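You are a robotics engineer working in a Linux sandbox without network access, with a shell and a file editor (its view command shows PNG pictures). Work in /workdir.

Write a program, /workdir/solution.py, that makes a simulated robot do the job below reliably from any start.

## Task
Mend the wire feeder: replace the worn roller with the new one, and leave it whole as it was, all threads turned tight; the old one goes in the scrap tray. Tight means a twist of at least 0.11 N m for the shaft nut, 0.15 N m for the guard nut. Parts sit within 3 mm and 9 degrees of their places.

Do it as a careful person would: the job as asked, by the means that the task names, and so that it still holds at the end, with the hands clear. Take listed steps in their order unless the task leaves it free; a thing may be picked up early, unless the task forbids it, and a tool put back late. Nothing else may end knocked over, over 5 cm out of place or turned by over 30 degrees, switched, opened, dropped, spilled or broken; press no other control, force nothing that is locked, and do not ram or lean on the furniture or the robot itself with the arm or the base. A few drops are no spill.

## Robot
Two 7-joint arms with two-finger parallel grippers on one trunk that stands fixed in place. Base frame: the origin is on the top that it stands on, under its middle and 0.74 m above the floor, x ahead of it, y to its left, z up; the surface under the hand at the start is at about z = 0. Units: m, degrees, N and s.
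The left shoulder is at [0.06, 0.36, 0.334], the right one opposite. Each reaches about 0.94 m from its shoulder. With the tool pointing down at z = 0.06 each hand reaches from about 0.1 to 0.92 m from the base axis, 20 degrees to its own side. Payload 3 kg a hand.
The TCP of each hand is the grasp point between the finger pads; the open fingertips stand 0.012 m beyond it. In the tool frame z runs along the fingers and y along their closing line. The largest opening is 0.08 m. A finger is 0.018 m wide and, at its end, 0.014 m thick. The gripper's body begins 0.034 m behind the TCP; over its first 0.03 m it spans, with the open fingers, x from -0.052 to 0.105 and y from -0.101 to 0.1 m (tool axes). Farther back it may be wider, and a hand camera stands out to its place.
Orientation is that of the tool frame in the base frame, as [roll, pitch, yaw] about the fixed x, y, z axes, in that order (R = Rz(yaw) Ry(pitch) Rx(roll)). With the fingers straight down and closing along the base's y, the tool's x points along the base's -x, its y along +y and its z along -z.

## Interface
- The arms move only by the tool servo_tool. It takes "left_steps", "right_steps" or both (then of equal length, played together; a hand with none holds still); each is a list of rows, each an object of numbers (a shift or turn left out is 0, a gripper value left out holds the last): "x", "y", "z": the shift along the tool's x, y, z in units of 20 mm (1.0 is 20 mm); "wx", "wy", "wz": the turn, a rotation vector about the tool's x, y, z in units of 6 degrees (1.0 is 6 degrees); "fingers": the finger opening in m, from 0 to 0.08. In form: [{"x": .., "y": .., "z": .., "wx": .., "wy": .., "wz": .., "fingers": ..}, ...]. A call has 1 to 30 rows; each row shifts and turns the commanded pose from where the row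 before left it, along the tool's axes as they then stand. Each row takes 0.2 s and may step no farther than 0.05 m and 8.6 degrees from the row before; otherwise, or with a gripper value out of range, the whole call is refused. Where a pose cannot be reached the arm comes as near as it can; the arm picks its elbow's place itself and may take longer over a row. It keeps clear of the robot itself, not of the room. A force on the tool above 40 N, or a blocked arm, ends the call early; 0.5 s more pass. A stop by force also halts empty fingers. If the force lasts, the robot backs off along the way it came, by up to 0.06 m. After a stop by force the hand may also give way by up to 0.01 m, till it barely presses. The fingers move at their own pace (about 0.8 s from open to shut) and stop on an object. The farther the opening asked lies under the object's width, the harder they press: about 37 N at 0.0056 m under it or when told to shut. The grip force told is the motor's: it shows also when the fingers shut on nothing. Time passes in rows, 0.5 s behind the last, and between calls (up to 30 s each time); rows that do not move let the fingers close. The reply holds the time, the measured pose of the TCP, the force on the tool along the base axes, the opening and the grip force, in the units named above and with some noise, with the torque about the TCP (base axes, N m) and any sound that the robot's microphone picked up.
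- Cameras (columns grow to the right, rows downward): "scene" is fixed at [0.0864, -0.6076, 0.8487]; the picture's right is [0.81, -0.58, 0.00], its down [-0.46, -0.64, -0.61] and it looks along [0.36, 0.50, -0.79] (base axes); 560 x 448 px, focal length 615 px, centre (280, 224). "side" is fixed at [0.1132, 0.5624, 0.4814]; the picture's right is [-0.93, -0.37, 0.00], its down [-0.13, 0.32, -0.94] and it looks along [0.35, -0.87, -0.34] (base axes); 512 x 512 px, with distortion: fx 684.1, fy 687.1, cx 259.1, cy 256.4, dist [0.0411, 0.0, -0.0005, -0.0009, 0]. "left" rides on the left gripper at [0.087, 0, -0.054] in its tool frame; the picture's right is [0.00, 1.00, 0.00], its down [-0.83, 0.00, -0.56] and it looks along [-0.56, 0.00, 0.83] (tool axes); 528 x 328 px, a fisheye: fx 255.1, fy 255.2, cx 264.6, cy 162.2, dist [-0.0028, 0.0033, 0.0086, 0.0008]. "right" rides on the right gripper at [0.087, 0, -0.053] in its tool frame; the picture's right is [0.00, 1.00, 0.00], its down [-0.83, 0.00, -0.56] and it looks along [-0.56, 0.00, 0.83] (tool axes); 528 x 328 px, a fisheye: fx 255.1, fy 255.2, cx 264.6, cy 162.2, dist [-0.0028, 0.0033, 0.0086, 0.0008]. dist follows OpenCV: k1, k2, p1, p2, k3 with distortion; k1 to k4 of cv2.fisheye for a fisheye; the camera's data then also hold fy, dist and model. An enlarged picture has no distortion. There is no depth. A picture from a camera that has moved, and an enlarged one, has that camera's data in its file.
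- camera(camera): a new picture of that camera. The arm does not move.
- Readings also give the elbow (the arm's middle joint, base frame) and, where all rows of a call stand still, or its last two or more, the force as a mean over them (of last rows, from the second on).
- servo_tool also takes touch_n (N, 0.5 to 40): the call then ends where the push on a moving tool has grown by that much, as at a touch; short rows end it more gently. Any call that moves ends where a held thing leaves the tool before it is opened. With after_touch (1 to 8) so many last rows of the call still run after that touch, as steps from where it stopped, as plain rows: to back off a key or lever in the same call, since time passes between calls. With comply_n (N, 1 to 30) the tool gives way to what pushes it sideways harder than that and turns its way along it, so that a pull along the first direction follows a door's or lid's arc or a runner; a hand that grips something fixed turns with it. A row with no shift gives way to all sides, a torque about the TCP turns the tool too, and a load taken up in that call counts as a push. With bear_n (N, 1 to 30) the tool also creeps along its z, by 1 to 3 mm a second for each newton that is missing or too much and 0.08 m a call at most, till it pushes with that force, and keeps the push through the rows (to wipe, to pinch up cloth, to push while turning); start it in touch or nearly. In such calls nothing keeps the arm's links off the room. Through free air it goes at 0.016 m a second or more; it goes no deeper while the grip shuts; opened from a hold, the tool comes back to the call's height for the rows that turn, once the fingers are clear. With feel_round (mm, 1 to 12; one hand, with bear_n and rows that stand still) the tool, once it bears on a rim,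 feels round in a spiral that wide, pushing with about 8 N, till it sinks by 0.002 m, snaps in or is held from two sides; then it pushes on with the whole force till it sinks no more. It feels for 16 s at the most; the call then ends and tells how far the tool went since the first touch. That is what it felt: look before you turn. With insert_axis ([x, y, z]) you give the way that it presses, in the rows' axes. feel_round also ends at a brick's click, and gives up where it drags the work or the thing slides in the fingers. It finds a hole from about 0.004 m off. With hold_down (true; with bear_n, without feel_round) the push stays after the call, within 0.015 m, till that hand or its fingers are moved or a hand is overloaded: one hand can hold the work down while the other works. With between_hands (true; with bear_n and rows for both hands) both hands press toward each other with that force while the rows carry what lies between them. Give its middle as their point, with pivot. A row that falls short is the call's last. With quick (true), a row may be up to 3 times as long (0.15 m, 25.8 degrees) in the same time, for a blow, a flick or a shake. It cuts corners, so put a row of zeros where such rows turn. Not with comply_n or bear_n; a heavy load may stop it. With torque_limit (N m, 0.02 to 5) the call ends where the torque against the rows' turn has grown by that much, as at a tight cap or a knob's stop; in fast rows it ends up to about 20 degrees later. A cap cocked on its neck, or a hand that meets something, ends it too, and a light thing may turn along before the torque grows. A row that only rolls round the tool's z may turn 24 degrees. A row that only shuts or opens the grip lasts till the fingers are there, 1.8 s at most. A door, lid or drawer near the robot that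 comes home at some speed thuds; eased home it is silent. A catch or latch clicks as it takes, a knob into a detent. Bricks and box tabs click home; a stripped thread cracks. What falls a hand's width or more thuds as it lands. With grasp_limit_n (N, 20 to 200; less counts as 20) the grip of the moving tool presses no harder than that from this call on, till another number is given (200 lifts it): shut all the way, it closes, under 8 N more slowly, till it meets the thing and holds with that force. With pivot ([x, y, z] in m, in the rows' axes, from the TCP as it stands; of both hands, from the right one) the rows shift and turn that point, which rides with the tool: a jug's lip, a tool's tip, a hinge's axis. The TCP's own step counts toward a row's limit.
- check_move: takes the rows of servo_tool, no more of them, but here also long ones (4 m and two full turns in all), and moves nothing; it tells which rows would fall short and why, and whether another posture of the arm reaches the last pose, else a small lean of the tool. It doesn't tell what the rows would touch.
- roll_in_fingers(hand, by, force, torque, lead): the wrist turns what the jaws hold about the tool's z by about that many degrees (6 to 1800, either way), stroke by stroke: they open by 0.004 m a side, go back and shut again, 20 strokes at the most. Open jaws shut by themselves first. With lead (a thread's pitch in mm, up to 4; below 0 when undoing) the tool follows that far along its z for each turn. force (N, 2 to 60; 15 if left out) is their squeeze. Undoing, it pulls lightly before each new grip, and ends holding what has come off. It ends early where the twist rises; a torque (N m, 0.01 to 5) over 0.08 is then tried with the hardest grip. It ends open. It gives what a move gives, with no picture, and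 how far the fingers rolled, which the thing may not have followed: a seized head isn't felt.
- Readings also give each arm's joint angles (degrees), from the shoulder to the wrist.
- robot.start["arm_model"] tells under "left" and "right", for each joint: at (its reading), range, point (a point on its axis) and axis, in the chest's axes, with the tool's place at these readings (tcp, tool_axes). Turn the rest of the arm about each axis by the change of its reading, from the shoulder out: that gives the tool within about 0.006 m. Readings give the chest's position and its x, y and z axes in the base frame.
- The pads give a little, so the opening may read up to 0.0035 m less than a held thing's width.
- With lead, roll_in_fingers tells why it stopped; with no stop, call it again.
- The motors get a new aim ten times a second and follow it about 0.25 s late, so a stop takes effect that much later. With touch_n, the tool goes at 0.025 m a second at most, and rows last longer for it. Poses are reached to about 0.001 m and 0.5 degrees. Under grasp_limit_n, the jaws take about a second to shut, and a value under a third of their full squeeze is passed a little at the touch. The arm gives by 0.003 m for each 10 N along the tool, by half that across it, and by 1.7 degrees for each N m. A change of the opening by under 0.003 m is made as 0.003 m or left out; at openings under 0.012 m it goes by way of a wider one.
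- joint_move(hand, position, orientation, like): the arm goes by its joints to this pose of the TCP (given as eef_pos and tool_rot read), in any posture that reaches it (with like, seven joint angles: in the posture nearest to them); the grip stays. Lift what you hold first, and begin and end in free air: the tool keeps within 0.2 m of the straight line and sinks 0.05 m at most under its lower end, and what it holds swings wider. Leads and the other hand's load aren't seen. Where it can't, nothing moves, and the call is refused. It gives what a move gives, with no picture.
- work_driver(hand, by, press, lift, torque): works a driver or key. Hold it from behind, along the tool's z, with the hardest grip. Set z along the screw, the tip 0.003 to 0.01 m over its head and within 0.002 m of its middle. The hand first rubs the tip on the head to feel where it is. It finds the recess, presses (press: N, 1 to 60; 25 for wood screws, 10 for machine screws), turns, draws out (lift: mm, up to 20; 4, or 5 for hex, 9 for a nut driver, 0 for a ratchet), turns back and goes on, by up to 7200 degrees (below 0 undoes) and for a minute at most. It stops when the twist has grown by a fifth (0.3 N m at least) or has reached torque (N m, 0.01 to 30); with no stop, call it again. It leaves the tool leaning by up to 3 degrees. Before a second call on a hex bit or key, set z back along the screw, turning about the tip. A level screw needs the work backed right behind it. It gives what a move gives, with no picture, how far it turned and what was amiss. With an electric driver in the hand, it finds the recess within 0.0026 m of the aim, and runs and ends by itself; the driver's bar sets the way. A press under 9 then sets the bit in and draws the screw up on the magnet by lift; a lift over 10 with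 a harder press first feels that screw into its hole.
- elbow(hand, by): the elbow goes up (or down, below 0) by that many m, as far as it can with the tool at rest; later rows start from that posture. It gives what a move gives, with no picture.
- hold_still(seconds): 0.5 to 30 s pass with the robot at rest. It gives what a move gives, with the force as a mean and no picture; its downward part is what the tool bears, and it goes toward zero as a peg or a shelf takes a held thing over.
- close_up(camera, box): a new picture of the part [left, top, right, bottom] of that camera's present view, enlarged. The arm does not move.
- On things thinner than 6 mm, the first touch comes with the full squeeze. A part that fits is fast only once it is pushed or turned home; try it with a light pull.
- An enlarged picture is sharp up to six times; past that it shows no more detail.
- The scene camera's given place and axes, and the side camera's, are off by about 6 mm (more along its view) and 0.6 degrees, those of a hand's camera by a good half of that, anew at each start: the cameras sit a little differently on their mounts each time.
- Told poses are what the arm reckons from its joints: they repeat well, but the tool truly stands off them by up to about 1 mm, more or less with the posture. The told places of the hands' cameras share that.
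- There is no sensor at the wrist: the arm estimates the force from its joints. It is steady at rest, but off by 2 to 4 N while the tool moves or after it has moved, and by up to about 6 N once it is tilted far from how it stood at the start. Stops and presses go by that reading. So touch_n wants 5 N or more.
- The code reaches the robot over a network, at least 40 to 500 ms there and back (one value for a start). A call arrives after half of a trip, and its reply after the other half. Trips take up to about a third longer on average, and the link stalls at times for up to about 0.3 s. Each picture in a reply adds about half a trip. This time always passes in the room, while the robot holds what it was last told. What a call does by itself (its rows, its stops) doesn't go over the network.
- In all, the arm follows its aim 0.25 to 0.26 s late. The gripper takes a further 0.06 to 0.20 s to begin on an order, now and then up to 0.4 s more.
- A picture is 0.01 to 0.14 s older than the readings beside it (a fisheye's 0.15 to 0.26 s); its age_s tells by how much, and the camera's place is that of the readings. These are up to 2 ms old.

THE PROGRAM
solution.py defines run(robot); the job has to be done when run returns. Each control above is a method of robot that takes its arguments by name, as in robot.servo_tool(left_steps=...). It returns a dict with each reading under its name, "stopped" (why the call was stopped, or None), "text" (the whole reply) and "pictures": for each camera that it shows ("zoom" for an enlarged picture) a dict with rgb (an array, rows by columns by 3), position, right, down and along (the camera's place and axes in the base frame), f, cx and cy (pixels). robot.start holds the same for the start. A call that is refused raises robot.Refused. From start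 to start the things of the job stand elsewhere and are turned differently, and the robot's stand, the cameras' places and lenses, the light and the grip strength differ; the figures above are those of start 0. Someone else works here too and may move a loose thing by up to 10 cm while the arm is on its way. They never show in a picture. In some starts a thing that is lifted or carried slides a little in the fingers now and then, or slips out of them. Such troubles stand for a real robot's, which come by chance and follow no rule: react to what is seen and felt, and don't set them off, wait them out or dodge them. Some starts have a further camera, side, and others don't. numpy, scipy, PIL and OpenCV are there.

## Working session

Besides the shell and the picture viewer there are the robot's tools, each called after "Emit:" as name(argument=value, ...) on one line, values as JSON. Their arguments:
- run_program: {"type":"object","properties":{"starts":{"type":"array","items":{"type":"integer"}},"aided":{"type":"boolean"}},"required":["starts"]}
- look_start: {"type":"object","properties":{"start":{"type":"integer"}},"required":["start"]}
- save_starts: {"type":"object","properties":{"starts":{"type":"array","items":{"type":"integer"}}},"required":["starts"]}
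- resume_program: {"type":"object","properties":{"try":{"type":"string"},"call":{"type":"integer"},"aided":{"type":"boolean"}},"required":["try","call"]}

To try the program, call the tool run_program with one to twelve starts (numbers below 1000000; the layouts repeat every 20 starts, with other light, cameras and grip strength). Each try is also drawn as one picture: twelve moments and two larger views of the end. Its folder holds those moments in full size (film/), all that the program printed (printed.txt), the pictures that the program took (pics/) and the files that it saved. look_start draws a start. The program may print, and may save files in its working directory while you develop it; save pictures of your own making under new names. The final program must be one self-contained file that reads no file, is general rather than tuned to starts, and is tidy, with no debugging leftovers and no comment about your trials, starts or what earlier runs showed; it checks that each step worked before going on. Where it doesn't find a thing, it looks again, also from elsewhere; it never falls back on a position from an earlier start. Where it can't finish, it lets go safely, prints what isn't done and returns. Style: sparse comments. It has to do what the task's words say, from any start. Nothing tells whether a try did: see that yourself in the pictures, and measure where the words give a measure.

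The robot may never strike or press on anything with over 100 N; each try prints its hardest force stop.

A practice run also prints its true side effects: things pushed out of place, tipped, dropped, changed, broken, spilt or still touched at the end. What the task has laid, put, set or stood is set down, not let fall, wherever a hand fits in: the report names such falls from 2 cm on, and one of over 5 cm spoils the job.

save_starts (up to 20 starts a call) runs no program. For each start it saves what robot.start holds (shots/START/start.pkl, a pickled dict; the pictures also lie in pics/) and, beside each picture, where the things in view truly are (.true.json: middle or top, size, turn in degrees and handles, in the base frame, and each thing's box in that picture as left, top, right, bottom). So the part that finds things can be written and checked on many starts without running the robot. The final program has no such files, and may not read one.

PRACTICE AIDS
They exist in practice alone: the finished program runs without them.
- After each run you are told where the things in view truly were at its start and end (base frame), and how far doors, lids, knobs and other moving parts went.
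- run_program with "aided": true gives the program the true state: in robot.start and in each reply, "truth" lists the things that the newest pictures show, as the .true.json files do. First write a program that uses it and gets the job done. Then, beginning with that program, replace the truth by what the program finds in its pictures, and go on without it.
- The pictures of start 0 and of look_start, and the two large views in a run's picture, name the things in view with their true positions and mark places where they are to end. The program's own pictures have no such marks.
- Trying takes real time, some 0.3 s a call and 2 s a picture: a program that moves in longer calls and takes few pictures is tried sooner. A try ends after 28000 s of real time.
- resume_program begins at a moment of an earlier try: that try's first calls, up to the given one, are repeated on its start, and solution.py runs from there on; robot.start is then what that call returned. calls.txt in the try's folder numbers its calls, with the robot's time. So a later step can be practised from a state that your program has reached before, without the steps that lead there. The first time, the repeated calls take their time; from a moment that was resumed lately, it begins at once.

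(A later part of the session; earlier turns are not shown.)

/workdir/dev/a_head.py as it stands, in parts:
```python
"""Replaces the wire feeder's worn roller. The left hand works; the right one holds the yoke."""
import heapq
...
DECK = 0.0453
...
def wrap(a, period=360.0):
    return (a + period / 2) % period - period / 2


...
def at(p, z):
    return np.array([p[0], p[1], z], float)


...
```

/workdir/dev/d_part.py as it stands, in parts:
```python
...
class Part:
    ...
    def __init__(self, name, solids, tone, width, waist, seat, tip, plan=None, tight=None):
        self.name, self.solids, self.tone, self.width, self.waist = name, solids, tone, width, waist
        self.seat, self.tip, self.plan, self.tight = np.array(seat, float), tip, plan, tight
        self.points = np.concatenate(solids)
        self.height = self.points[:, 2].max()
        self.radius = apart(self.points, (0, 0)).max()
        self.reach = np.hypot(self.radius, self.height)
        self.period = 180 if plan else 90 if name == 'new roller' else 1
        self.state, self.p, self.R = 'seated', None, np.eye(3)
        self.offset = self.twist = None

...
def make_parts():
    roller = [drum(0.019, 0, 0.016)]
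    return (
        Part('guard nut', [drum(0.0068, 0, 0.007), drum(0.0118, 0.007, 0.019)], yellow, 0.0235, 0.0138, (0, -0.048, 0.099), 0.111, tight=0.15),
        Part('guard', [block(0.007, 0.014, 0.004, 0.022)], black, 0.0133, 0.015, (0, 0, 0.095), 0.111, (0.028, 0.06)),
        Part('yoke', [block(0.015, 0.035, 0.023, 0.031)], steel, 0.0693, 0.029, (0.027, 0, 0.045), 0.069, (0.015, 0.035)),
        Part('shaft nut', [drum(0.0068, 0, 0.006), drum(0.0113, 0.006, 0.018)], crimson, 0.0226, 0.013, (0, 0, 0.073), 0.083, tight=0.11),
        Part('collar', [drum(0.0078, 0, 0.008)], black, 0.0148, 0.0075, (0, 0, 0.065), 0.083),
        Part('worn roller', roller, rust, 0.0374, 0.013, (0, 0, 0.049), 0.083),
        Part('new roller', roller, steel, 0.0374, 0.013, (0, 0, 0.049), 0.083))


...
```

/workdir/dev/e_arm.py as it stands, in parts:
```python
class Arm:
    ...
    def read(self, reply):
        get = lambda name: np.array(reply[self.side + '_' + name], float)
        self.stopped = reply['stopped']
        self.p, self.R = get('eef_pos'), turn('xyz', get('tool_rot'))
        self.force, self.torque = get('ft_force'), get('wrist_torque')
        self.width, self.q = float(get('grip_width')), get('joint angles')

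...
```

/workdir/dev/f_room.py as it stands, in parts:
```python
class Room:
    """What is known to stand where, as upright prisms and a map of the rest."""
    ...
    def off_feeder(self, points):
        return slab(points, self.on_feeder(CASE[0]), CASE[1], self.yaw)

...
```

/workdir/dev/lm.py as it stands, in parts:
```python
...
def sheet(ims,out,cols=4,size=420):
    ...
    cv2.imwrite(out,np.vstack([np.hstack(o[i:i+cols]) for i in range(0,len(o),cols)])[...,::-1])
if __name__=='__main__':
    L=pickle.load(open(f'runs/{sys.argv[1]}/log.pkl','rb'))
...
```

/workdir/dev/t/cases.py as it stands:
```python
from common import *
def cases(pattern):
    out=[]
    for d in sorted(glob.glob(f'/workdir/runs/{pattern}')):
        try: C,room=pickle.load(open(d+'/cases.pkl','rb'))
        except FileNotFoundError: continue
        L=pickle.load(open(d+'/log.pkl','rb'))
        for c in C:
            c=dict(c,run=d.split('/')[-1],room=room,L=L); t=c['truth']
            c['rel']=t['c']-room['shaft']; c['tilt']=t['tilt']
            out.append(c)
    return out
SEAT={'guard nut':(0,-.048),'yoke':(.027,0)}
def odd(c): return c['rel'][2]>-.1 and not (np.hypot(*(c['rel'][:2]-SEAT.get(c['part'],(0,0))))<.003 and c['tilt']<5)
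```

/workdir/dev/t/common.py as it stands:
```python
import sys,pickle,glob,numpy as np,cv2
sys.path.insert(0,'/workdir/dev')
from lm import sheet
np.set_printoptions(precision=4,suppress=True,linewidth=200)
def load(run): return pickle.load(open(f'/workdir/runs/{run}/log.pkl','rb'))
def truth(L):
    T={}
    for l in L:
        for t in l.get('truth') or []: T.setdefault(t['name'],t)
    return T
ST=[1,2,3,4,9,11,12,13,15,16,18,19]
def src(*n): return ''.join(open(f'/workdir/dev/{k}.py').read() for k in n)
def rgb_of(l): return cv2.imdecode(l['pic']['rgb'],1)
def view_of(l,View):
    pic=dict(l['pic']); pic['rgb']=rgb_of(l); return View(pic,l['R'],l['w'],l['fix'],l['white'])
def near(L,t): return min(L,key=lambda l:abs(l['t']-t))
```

View /workdir/m1.png

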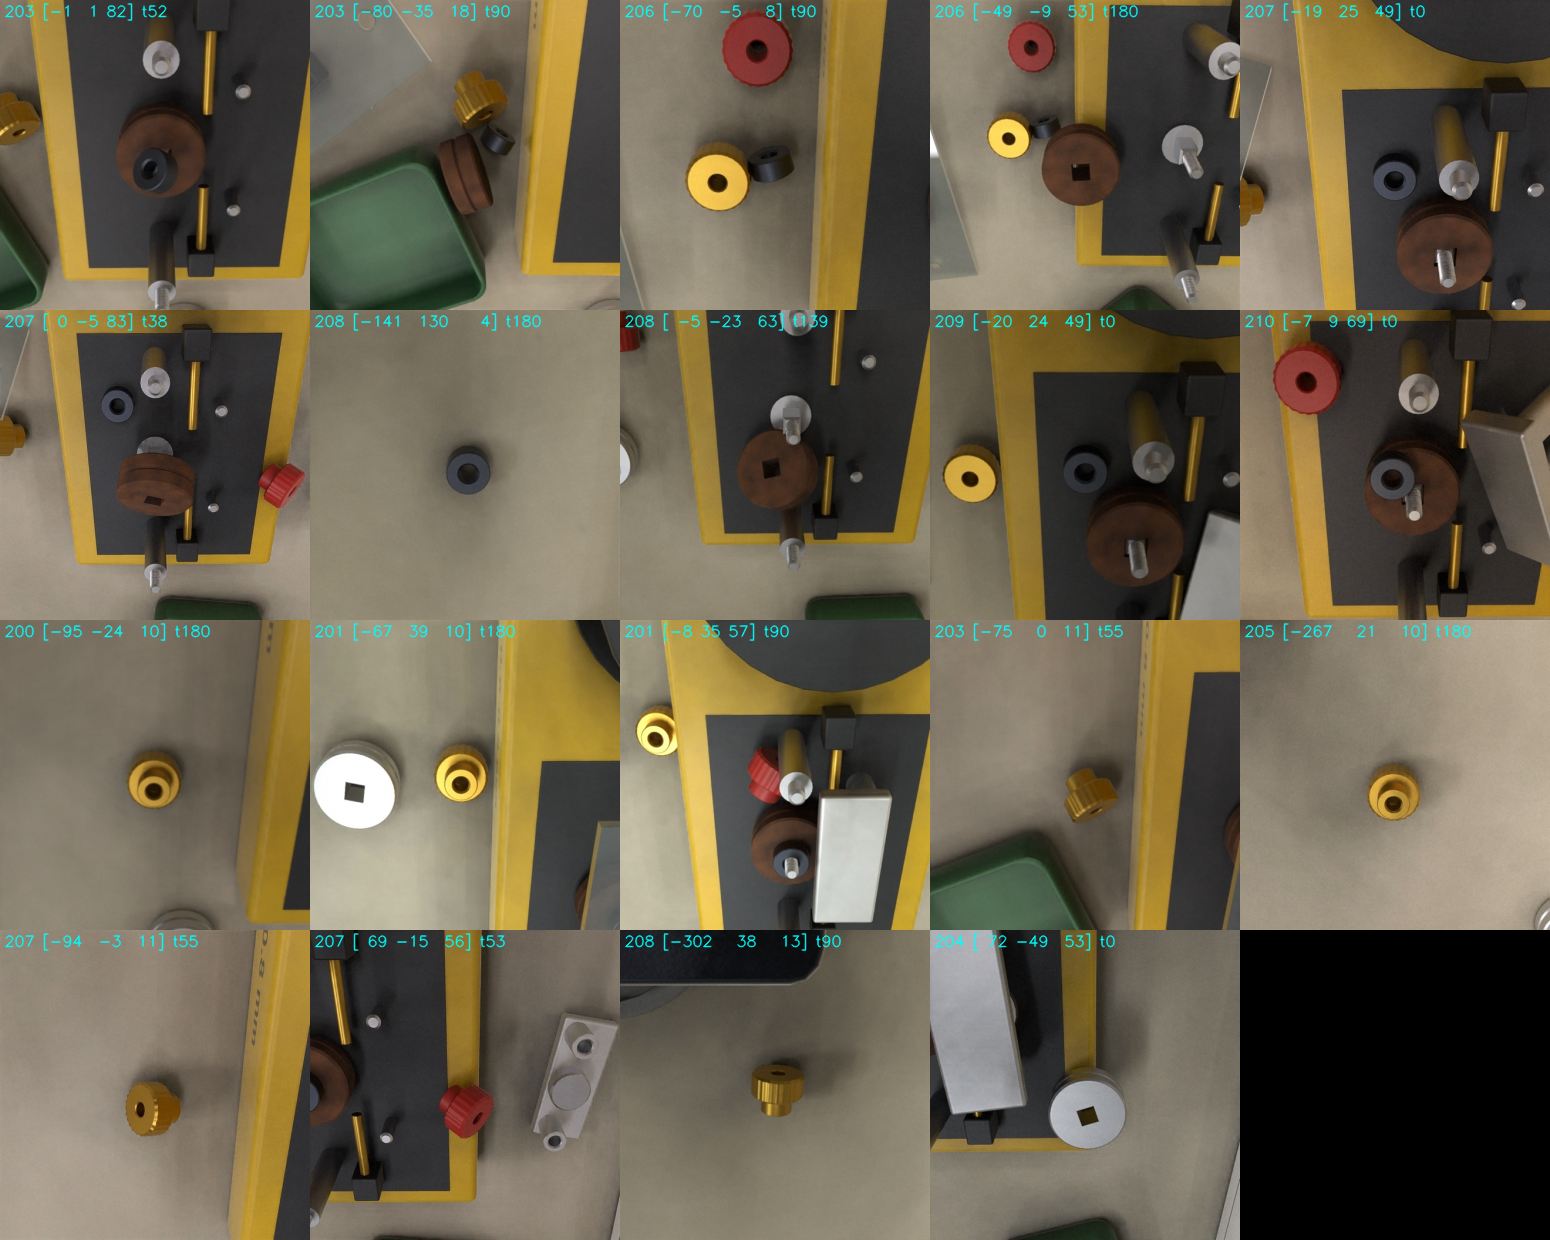

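```bash
cd /workdir; nproc; cat > dev/t/loc.py <<'E'
from cases import *
exec(src('a_head','b_view','c_find','d_part','e_arm','f_room'))
from scipy.spatial import ConvexHull
import time

def prism(ring, lo, hi):
    return np.array([(x, y, z) for x, y in ring for z in (lo, hi)])
def drum(radius, lo, hi, x=0.0, y=0.0):
    a = np.radians(np.arange(0, 360, 15))
    return prism(zip(x + radius * np.cos(a), y + radius * np.sin(a)), lo, hi)
def block(x, y, lo, hi):
    return prism(((x, y), (-x, y), (-x, -y), (x, -y)), lo, hi)
def models(q=(0.006,0.008,0.026,0.010,0.002,0.006,0.016,0.015,0.035,0.023,0.031)):
    return {'guard nut':[drum(0.0068, 0, 0.007), drum(0.0118, 0.007, 0.019)],
     'guard':[block(0.007, 0.014, 0.004, 0.022),block(0.028,0.06,0,0.004)],
     'yoke':[block(*q[7:11]),drum(q[0],0,q[9],q[1],q[2]),drum(q[0],0,q[9],q[1],-q[2]),drum(q[3],q[5],q[6],q[4])],
     'shaft nut':[drum(0.0068, 0, 0.006), drum(0.0113, 0.006, 0.018)],'collar':[drum(0.0078, 0, 0.008)],
     'worn roller':[drum(0.019, 0, 0.016)],'new roller':[drum(0.019, 0, 0.016)]}
k=np.arange(300); z=1-(2*k+1)/300
SIGHTS=np.c_[np.sqrt(1-z*z)*np.cos(2.39996*k),np.sqrt(1-z*z)*np.sin(2.39996*k),z].astype(np.float32)
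def outlines(solids, opaque, M=48):
    points,tangents,radial=[],[],[]
    for solid in solids:
        n=len(solid); centre=solid.mean(0)
        for i,j in [(i,(i+2)%n) for i in range(n)]+[(i,i+1) for i in range(0,n,2)]:
            a,b=solid[i],solid[j]; L=np.linalg.norm(b-a); m=int(np.ceil(L/0.002))
            for t in (np.arange(m)+.5)/m:
                points.append(a+t*(b-a)); tangents.append((b-a)/m)
                r=at(a-centre,0); radial.append(r/np.linalg.norm(r)*(n>8 and j==i+1))
    points,tangents,radial=map(np.array,(points,tangents,radial))
    hulls=[np.unique(ConvexHull(s).equations.round(6),axis=0) for s in opaque]
    P,T=[],[]
    for d in SIGHTS:
        ok=np.abs(radial@d)<=0.131*np.hypot(d[0],d[1])
        for h in hulls:
            rate=h[:,:3]@d; t=-(points@h[:,:3].T+h[:,3]+0.0002)/rate
            ok&=t[:,rate>0].min(1)<np.maximum(t[:,rate<0].max(1),0)
        w=np.cumsum(ok*np.linalg.norm(np.cross(tangents,d),axis=1))
        pick=np.searchsorted(w,(np.arange(M)+.5)/M*w[-1])
        P.append(points[pick]);T.append(tangents[pick])
    return np.array([P,T],np.float32)
def edge_map(view,lo=0.012,hi=0.03,sig=1.2):
    img=cv2.GaussianBlur(np.log(view.rgb+0.1),(0,0),sig)
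    dy,dx=np.gradient(img,axis=(0,1)); k=(dx*dx+dy*dy).argmax(-1)[...,None]
    dx,dy=(np.take_along_axis(d,k,-1)[...,0] for d in(dx,dy))
    e=cv2.Canny((dx*1e4).astype(np.int16),(dy*1e4).astype(np.int16),lo*1e4,hi*1e4,L2gradient=True)>0
    e[[0,-1]]=e[:,[0,-1]]=False
    way=np.degrees(np.arctan2(dx,-dy))
    D=np.stack([distance_transform_edt(~(e&(np.abs(wrap(way-22.5*k,180))<22))) for k in range(8)]).astype(np.float32)
    D[:,[0,-1]]=D[:,:,[0,-1]]=1e3
    return D,e
def misses(view,D,O,p,R,uv=False):
    A=(R.transpose(0,2,1)@view.R).astype(np.float32); b=((p-view.p)@view.R).astype(np.float32)[:,None]
    k=((A@-b.transpose(0,2,1))[...,0]@SIGHTS.T).argmax(1)
    X,T=O[0][k]@A+b,O[1][k]@A
    x,y=X[...,0]/X[...,2],X[...,1]/X[...,2]; pic=view.pic; f=np.float32(pic['f'])
    way=(np.arctan2(T[...,1]-y*T[...,2],T[...,0]-x*T[...,2])*np.float32(8/np.pi)+np.float32(8.5)).astype(np.int32)&7
    u=np.clip((x*f+np.float32(pic['cx']+.5)).astype(np.int32),0,D.shape[2]-1); v=np.clip((y*f+np.float32(pic['cy']+.5)).astype(np.int32),0,D.shape[1]-1)
    if uv: return u,v
    return D[way,v,u]*X[...,2]/f
if __name__=='__main__':
    C=[c for c in cases('034*') if odd(c)]
    S=[next(c for c in C if c['part']==p and c['run'][-3:]==r) for p,r in(('yoke','203'),('yoke','206'),('guard','202'),('guard','204'),('collar','207'),('worn roller','208'),('guard nut','203'),('new roller','204'))]
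    ims=[]
    for c in S:
        v=view_of(c['L'][c['n0']+4],View); D,e=edge_map(v,0.006,0.015); im=rgb_of(c['L'][c['n0']+4]).copy(); im[e]=(0,255,0); ims.append((c['part'],im))
    sheet(ims,'/workdir/m1.png',4,400)
    t=time.time(); m=models(); O=outlines(m['yoke'],m['yoke']); print(time.time()-t)
    R=Rotation.random(20000).as_matrix(); p=np.tile(c['truth']['c'],(20000,1)); t=time.time(); misses(v,D,O,p,R); print(time.time()-t)
E
cd dev/t; python3 loc.py
```

```text
2
0.1455237865447998
0.04367423057556152/workdir/dev/t/loc.py:36: RuntimeWarning: divide by zero encountered in divide
  rate=h[:,:3]@d; t=-(points@h[:,:3].T+h[:,3]+0.0002)/rate
```

View /workdir/m1.png

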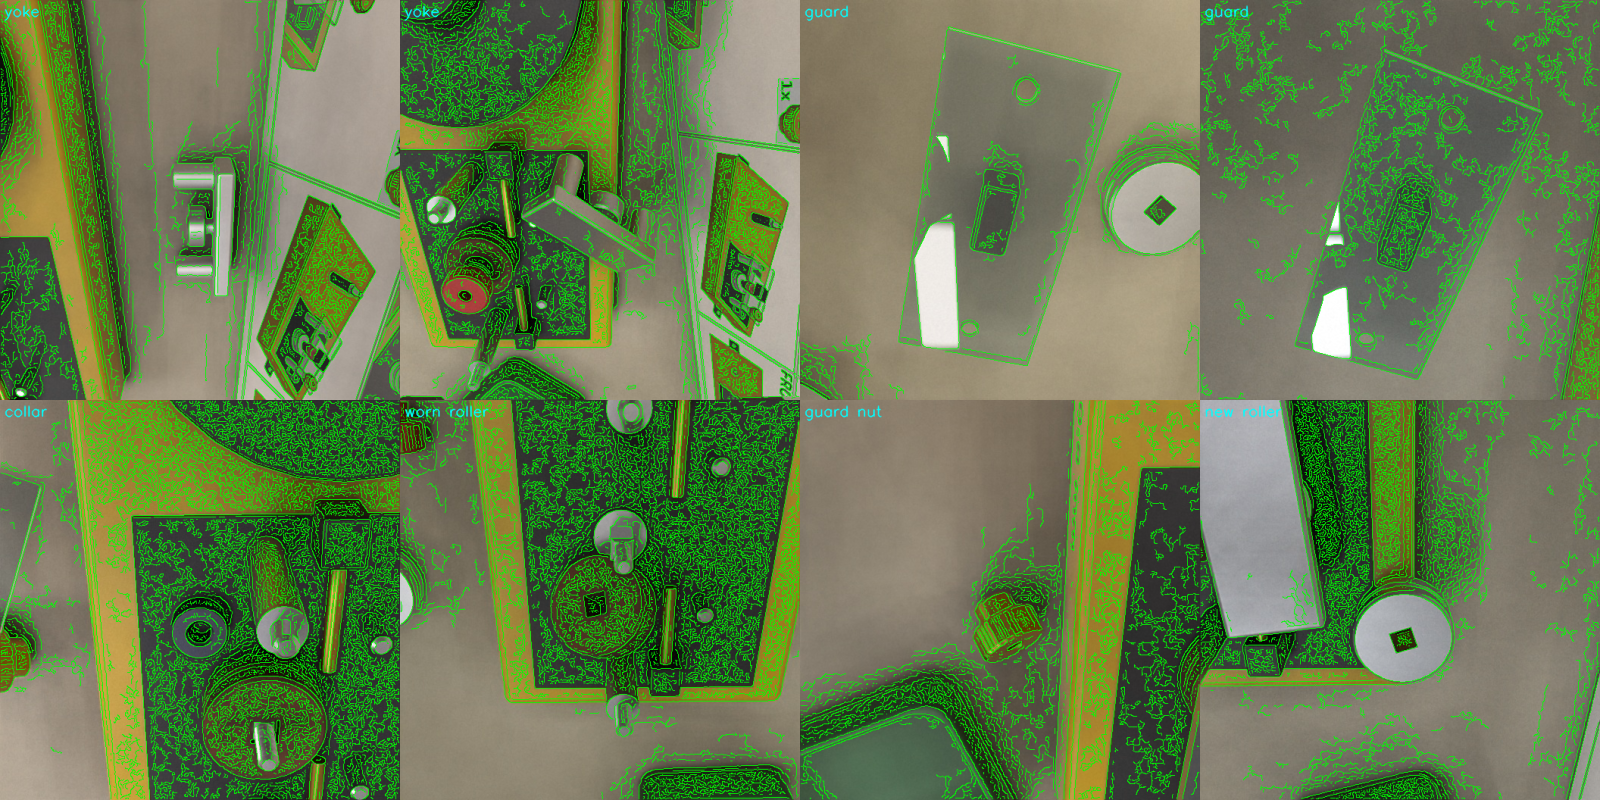

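```bash
cd /workdir/dev/t; python3 - <<'E'
s=open('loc.py').read()
a=s.index('def edge_map'); b=s.index('    e[[0,-1]]=e')
s=s[:a]+'''def edge_map(view,lo=3.0,hi=5.0,sig=1.3):
    img=view.rgb@np.array([[1/3,.4,.25],[1/3,-.4,.25],[1/3,0,-.5]],np.float32)
    img=cv2.GaussianBlur(img,(0,0),sig)-cv2.GaussianBlur(img,(0,0),4*sig)*0.7
    dy,dx=np.gradient(img,axis=(0,1)); mag=np.hypot(dx,dy); k=mag.argmax(-1)[...,None]
    noise=max(np.percentile(mag.max(-1),40),0.001)
    dx,dy=(np.take_along_axis(d,k,-1)[...,0]*10/noise for d in(dx,dy))
    e=cv2.Canny(dx.astype(np.int16),dy.astype(np.int16),lo*10,hi*10,L2gradient=True)>0
    view.noise=noise
'''+s[b:]
s=s.replace("edge_map(v,0.006,0.015)","edge_map(v)").replace("(c['part'],im)","(c['part']+' %.4f'%v.noise,im)")
open('loc.py','w').write(s)
E
python3 loc.py 2>/dev/null
```

```text
0.14252877235412598
0.0564274787902832
```

View /workdir/m1.png

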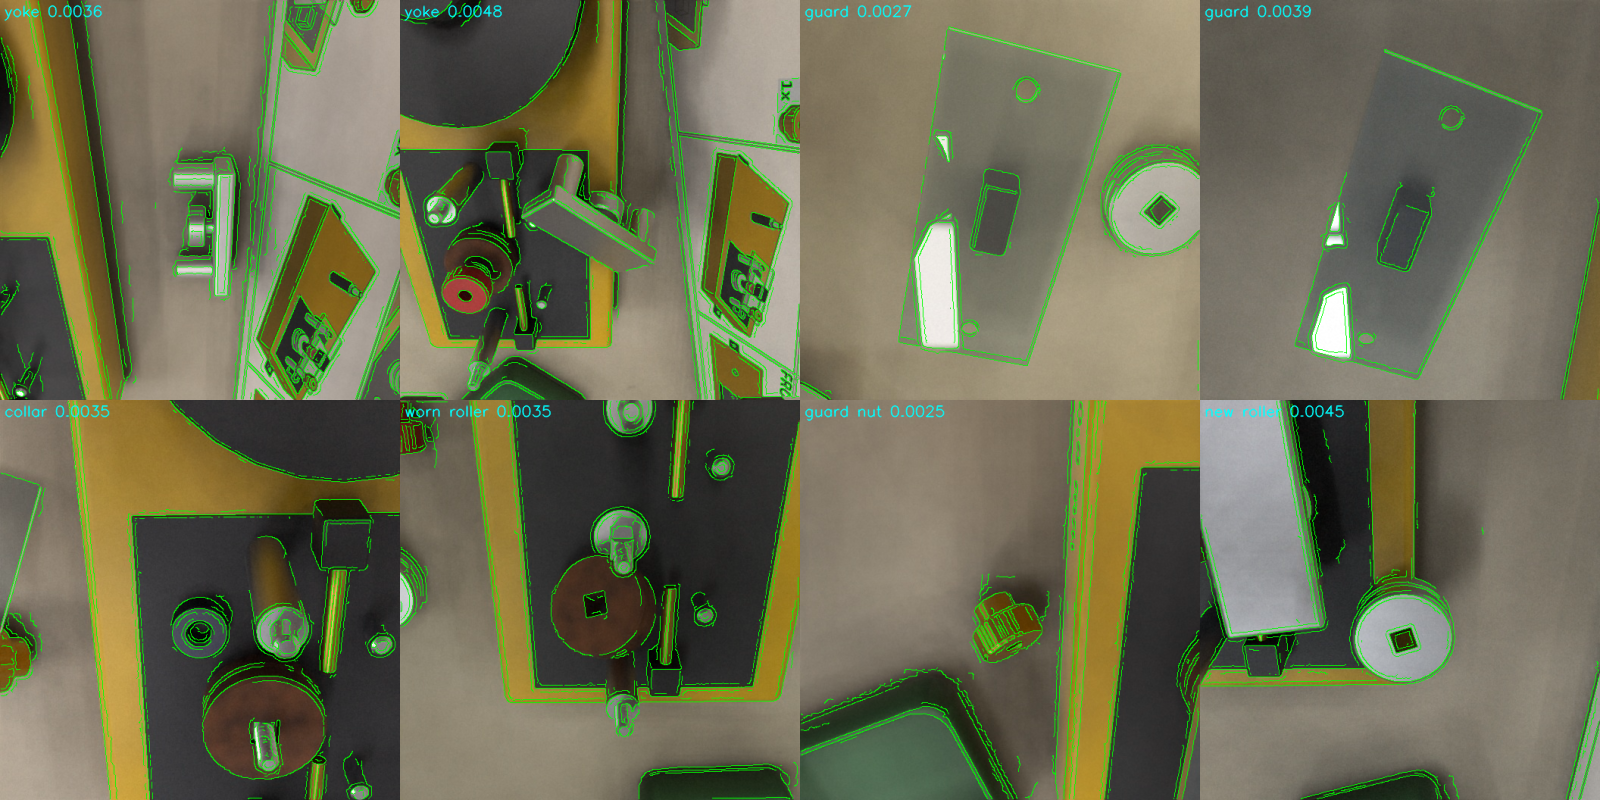

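```bash
cd /workdir/dev/t; python3 - <<'E'
s=open('loc.py').read()
a=s.index('def edge_map'); b=s.index('    e[[0,-1]]=e')
s=s[:a]+'''def edge_map(view,lo=2.2,hi=4.0,sig=1.3):
    img=view.rgb@np.array([[1/3,.4,.25],[1/3,-.4,.25],[1/3,0,-.5]],np.float32)
    fine,broad=(np.array(np.gradient(cv2.GaussianBlur(img,(0,0),s),axis=(0,1))) for s in (sig,4*sig))
    mag=np.hypot(*fine)+1e-9; crisp=np.maximum(mag-0.7*np.hypot(*broad),0); k=crisp.argmax(-1)[None,...,None]
    noise=max(np.percentile(mag.max(-1),30),0.001)
    dy,dx=np.take_along_axis(fine*crisp/mag,k,-1)[...,0]*10/noise
    e=cv2.Canny(dx.astype(np.int16),dy.astype(np.int16),lo*10,hi*10,L2gradient=True)>0
    view.noise=noise
'''+s[b:]
s=s[:s.index("if __name__")]
s+='''
def setup(c):
    parts=make_parts(); room=Room(parts); vars(room).update(c['room'])
    for o,(st,p,R) in zip(parts,c['parts']): o.state,o.p,o.R=st,p,R
    part=next(o for o in parts if o.name==c['part']); return room,part
def draw(view,D,O,p,R):
    im=np.clip(view.rgb*140,0,255).astype(np.uint8); u,v=misses(view,D,O,p[None],R[None],True)
    for a,b in zip(u[0],v[0]): cv2.circle(im,(int(a),int(b)),2,(0,255,0),-1)
    return im
def fit_pose(views,maps,part,O,solids,near,span,room,N=100000,keep=3000,seed=0):
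    rng=np.random.default_rng(seed)
    pts=np.concatenate(solids); mid=np.array([0,0,part.height/2]); reach=np.linalg.norm(pts-mid,axis=1).max()
    corners=(pts[ConvexHull(pts).vertices]-mid)
    def score(c,R,tol):
        p=c-R@mid
        return np.mean([np.maximum(0,1-(misses(v,D,O,p,R)/tol)**2).mean(1) for v,D in zip(views,maps)],0)
    floor=lambda c: np.where(room.off_feeder(c)<0,DECK,0.0)
    R=Rotation.random(N,random_state=seed).as_matrix()
    c=near+rng.uniform(-span,span,(N,3))
    c[:,2]=floor(c)-(R[:,2]@corners.T).min(1)+np.maximum(0,rng.uniform(-1,1,N))*np.where(floor(c)>0,0.105-DECK,0.01)
    for tol,n in ((0.005,keep),(0.004,keep//2),(0.003,keep//5),(0.002,keep//15),(0.0013,keep//40),(0.0008,30)):
        tol*=min(1,(reach/0.02)**0.5) if tol>.002 else 1
        s=np.concatenate([score(c[i:i+5000],R[i:i+5000],tol) for i in range(0,len(c),5000)])
        best=np.argsort(-s)[:n]; c,R,s=c[best],R[best],s[best]
        for _ in range(12 if n>500 else 40):
            size=tol*rng.uniform(0.1,0.6,(n,1))
            c2=c+size*rng.normal(size=(n,3)); R2=Rotation.from_rotvec(size/reach*1.5*rng.normal(size=(n,3))).as_matrix()@R
            s2=score(c2,R2,tol); b=s2>s
            c[b],R[b],s[b]=c2[b],R2[b],s2[b]
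    k=s.argmax(); return s[k],c[k],R[k],mid
if __name__=='__main__':
    C=[c for c in cases('034*') if odd(c)]; m=models(); OO={n:outlines(s,s[:1] if n=='guard' else s) for n,s in m.items()}
    ims=[]; rng=np.random.default_rng(1); bad=0
    for c in C:
        room,part=setup(c); views=[view_of(c['L'][c['n0']+k],View) for k in(3,4,5)]; maps=[edge_map(v)[0] for v in views]
        t=time.time(); s,p,R,mid=fit_pose(views,maps,part,OO[part.name],m[part.name],c['truth']['c']+rng.uniform(-.01,.01,3),0.02,room)
        tilt=np.degrees(np.arccos(R[2,2])); sym=len(part.solids)==1 and not part.plan
        et=min(abs(tilt-c['tilt']),abs(180-tilt-c['tilt']) if sym else 999); ep=np.linalg.norm(p-c['truth']['c'])*1e3
        ok=ep<2.5 and et<6; bad+=not ok
        print(c['run'][-3:],part.name[:9],'s%.2f e%.1f t%d/%d'%(s,ep,tilt,c['tilt']),'' if ok else 'BAD',end=' | ')
        if not ok: ims.append((c['run'][-3:]+part.name,draw(views[1],maps[1],OO[part.name],p-R@mid,R)))
    print(bad,time.time()-t)
    if ims: sheet(ims[:15],'/workdir/m1.png',5,310)
'''
open('loc.py','w').write(s)
E
time python3 loc.py 2>&1 | grep -v "Runtime\|rate="
```

```text
200 guard nut s0.82 e7.6 t3/180 BAD | 200 guard s0.53 e3.1 t2/0 BAD | 200 yoke s0.62 e0.6 t24/23  | 200 shaft nut s0.82 e1.4 t3/0  | 200 new rolle s0.77 e1.5 t168/0 BAD | 201 guard nut s0.71 e1.6 t178/180  | 201 guard s0.66 e2.2 t2/0  | 201 shaft nut s0.54 e2.7 t93/90 BAD | 201 new rolle s0.86 e0.4 t168/0 BAD | 202 guard nut s0.77 e0.5 t3/0  | 202 guard s0.71 e0.5 t179/180  | 202 yoke s0.56 e1.3 t14/10  | 202 shaft nut s0.84 e0.9 t4/0  | 202 new rolle s0.79 e1.7 t175/180  | 203 guard nut s0.64 e2.1 t56/55  | 203 guard s0.70 e0.8 t179/180  | 203 yoke s0.45 e1.1 t90/91  | 203 collar s0.77 e1.4 t46/52  | 203 worn roll s0.71 e0.7 t91/90  |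 203 new rolle s0.81 e1.7 t8/0 BAD | 204 guard s0.67 e0.1 t179/180  | 204 yoke s0.52 e1.3 t13/10  | 204 new rolle s0.70 e0.9 t6/0 BAD | 205 guard nut s0.82 e7.5 t5/180 BAD | 205 guard s0.62 e1.8 t17/17  | 205 new rolle s0.77 e1.1 t6/0 BAD | 206 guard nut s0.83 e0.7 t5/0  | 206 guard s0.66 e1.9 t7/9  | 206 yoke s0.57 e2.0 t38/36  | 206 shaft nut s0.82 e0.8 t4/0  | 206 collar s0.64 e1.5 t91/90  | 206 worn roll s0.73 e1.1 t0/180  | 206 new rolle s0.77 e1.4 t171/0 BAD | 207 guard nut s0.70 e1.7 t56/55  | 207 guard s0.52 e2.5 t142/139 BAD | 207 yoke s0.48 e2.7 t177/180 BAD | 207 shaft nut s0.67 e1.4 t56/53  | 207 collar s0.82 e1.7 t1/0  | 207 worn roll s0.72 e2.4 t37/38  | 207 new rolle s0.78 e1.8 t169/0 BAD | 208 guard nut s0.61 e2.5 t90/90 BAD | 208 guard s0.65 e1.1 t7/9  | 208 yoke s0.57 e2.5 t42/32 BAD | 208 shaft nut s0.67 e2.0 t90/90  | 208 collar s0.75 e1.3 t1/180  | 208 worn roll s0.63 e0.9 t40/139  | 208 new rolle s0.78 e2.2 t170/180 BAD | 209 guard nut s0.81 e1.2 t5/0  | 209 guard s0.66 e0.7 t0/0  | 209 yoke s0.57 e4.0 t17/0 BAD | 209 shaft nut s0.84 e5.3 t4/180 BAD | 209 collar s0.81 e1.2 t0/0  | 209 new rolle s0.87 e6.9 t3/0 BAD | 210 guard s0.59 e1.0 t2/0  | 210 yoke s0.55 e1.3 t51/53  | 210 shaft nut s0.75 e0.5 t6/0 BAD | 210 collar s0.74 e0.2 t176/0  | 210 new rolle s0.76 e1.8 t172/0 BAD | 211 guard nut s0.70 e1.0 t88/90  | 211 guard s0.57 e2.9 t19/22 BAD | 211 new rolle s0.81 e1.9 t169/0 BAD | 23 1.1854925155639648
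real	1m38.406s
user	2m46.514s
sys	0m1.330s
```

```bash
cd /workdir/dev/t; cat > loc2.py <<'E'
from loc import *
C=[c for c in cases('034*') if odd(c) and c['part']=='yoke']; m=models(); O=outlines(m['yoke'],m['yoke'])
D=[]
for c in C:
    room,part=setup(c); views=[view_of(c['L'][c['n0']+k],View) for k in(3,4,5)]; maps=[edge_map(v)[0] for v in views]
    s,p,R,mid=fit_pose(views,maps,part,O,m['yoke'],c['truth']['c'],0.004,room)
    D.append([c,views,maps,p-R@mid,R])
def sc(O,d,p,R,tol=.001): return np.mean([np.maximum(0,1-(misses(v,M,O,p,R)/tol)**2).mean(1) for v,M in zip(d[1],d[2])],0)
rng=np.random.default_rng(0)
def polish(O):
    tot=[]
    for d in D:
        for it in range(4):
            p=d[3]+rng.normal(size=(300,3))*.0003; R=Rotation.from_rotvec(rng.normal(size=(300,3))*.012).as_matrix()@d[4]; p[0]=d[3];R[0]=d[4]
            s=sc(O,d,p,R);k=s.argmax(); d[3],d[4]=p[k],R[k]
        tot.append(s[k])
    return np.mean(tot)
q=np.array((0.006,0.008,0.026,0.010,0.002,0.006,0.016,0.015,0.035,0.023,0.031))
def mk(q): y=models(q)['yoke']; return outlines(y,y,160)
for rnd in range(2):
    print(polish(mk(q)))
    for i in range(len(q)):
        r=[]
        for dq in(-.002,-.001,-.0005,0,.0005,.001,.002):
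            q2=q.copy();q2[i]+=dq; O=mk(q2); r.append((np.mean([sc(O,d,d[3][None],d[4][None])[0] for d in D]),dq))
        q[i]+=max(r)[1]
    print(q*1e3)
O=mk(q); print(polish(O))
for d in D: print(((d[3]+d[4]@[0,0,.015]-d[0]['truth']['c'])*1e3).round(1),np.degrees(np.arccos(d[4][2,2])).round(),d[0]['tilt'])
ims=[]
for i in(2,5,4,8):
    d=D[i]
    for k in (0,1):
        u,v=misses(d[1][k],d[2][k],O,d[3][None],d[4][None],True); a,b=int(u.mean()),int(v.mean()); im=np.clip(d[1][k].rgb*140,0,255).astype(np.uint8); im[v[0],u[0]]=(255,0,0)
        ims.append((i,cv2.resize(im[max(b-120,0):b+120,max(a-120,0):a+120],None,fx=2,fy=2,interpolation=cv2.INTER_NEAREST)))
sheet(ims,'/workdir/m1.png',4,400)
E
time python3 loc2.py 2>&1 | grep -v "Runtime\|rate="
```

```text
0.59655666
[ 4.   7.5 25.5 10.   2.5  6.  16.5 15.  34.5 23.  31. ]
0.6408319
[ 4.   7.5 25.5 10.   2.5  6.  16.5 15.  34.5 23.  31. ]
0.6424277
[ 0.8 -0.5 -0.8] 27.0 23
[ 1.2  0.1 -0.7] 16.0 10
[-0.7  1.2  2.2] 90.0 91
[ 0.5 -1.  -1.8] 12.0 10
[1.2 1.1 0.7] 39.0 36
[ 2.   1.7 -0.1] 178.0 180
[-0.2 -0.4 -0.2] 35.0 32
[-0.6 -0.6 -1.2] 5.0 0
[ 0.6  0.5 -0.4] 53.0 53
real	0m38.967s
user	0m48.847s
sys	0m0.417s
```

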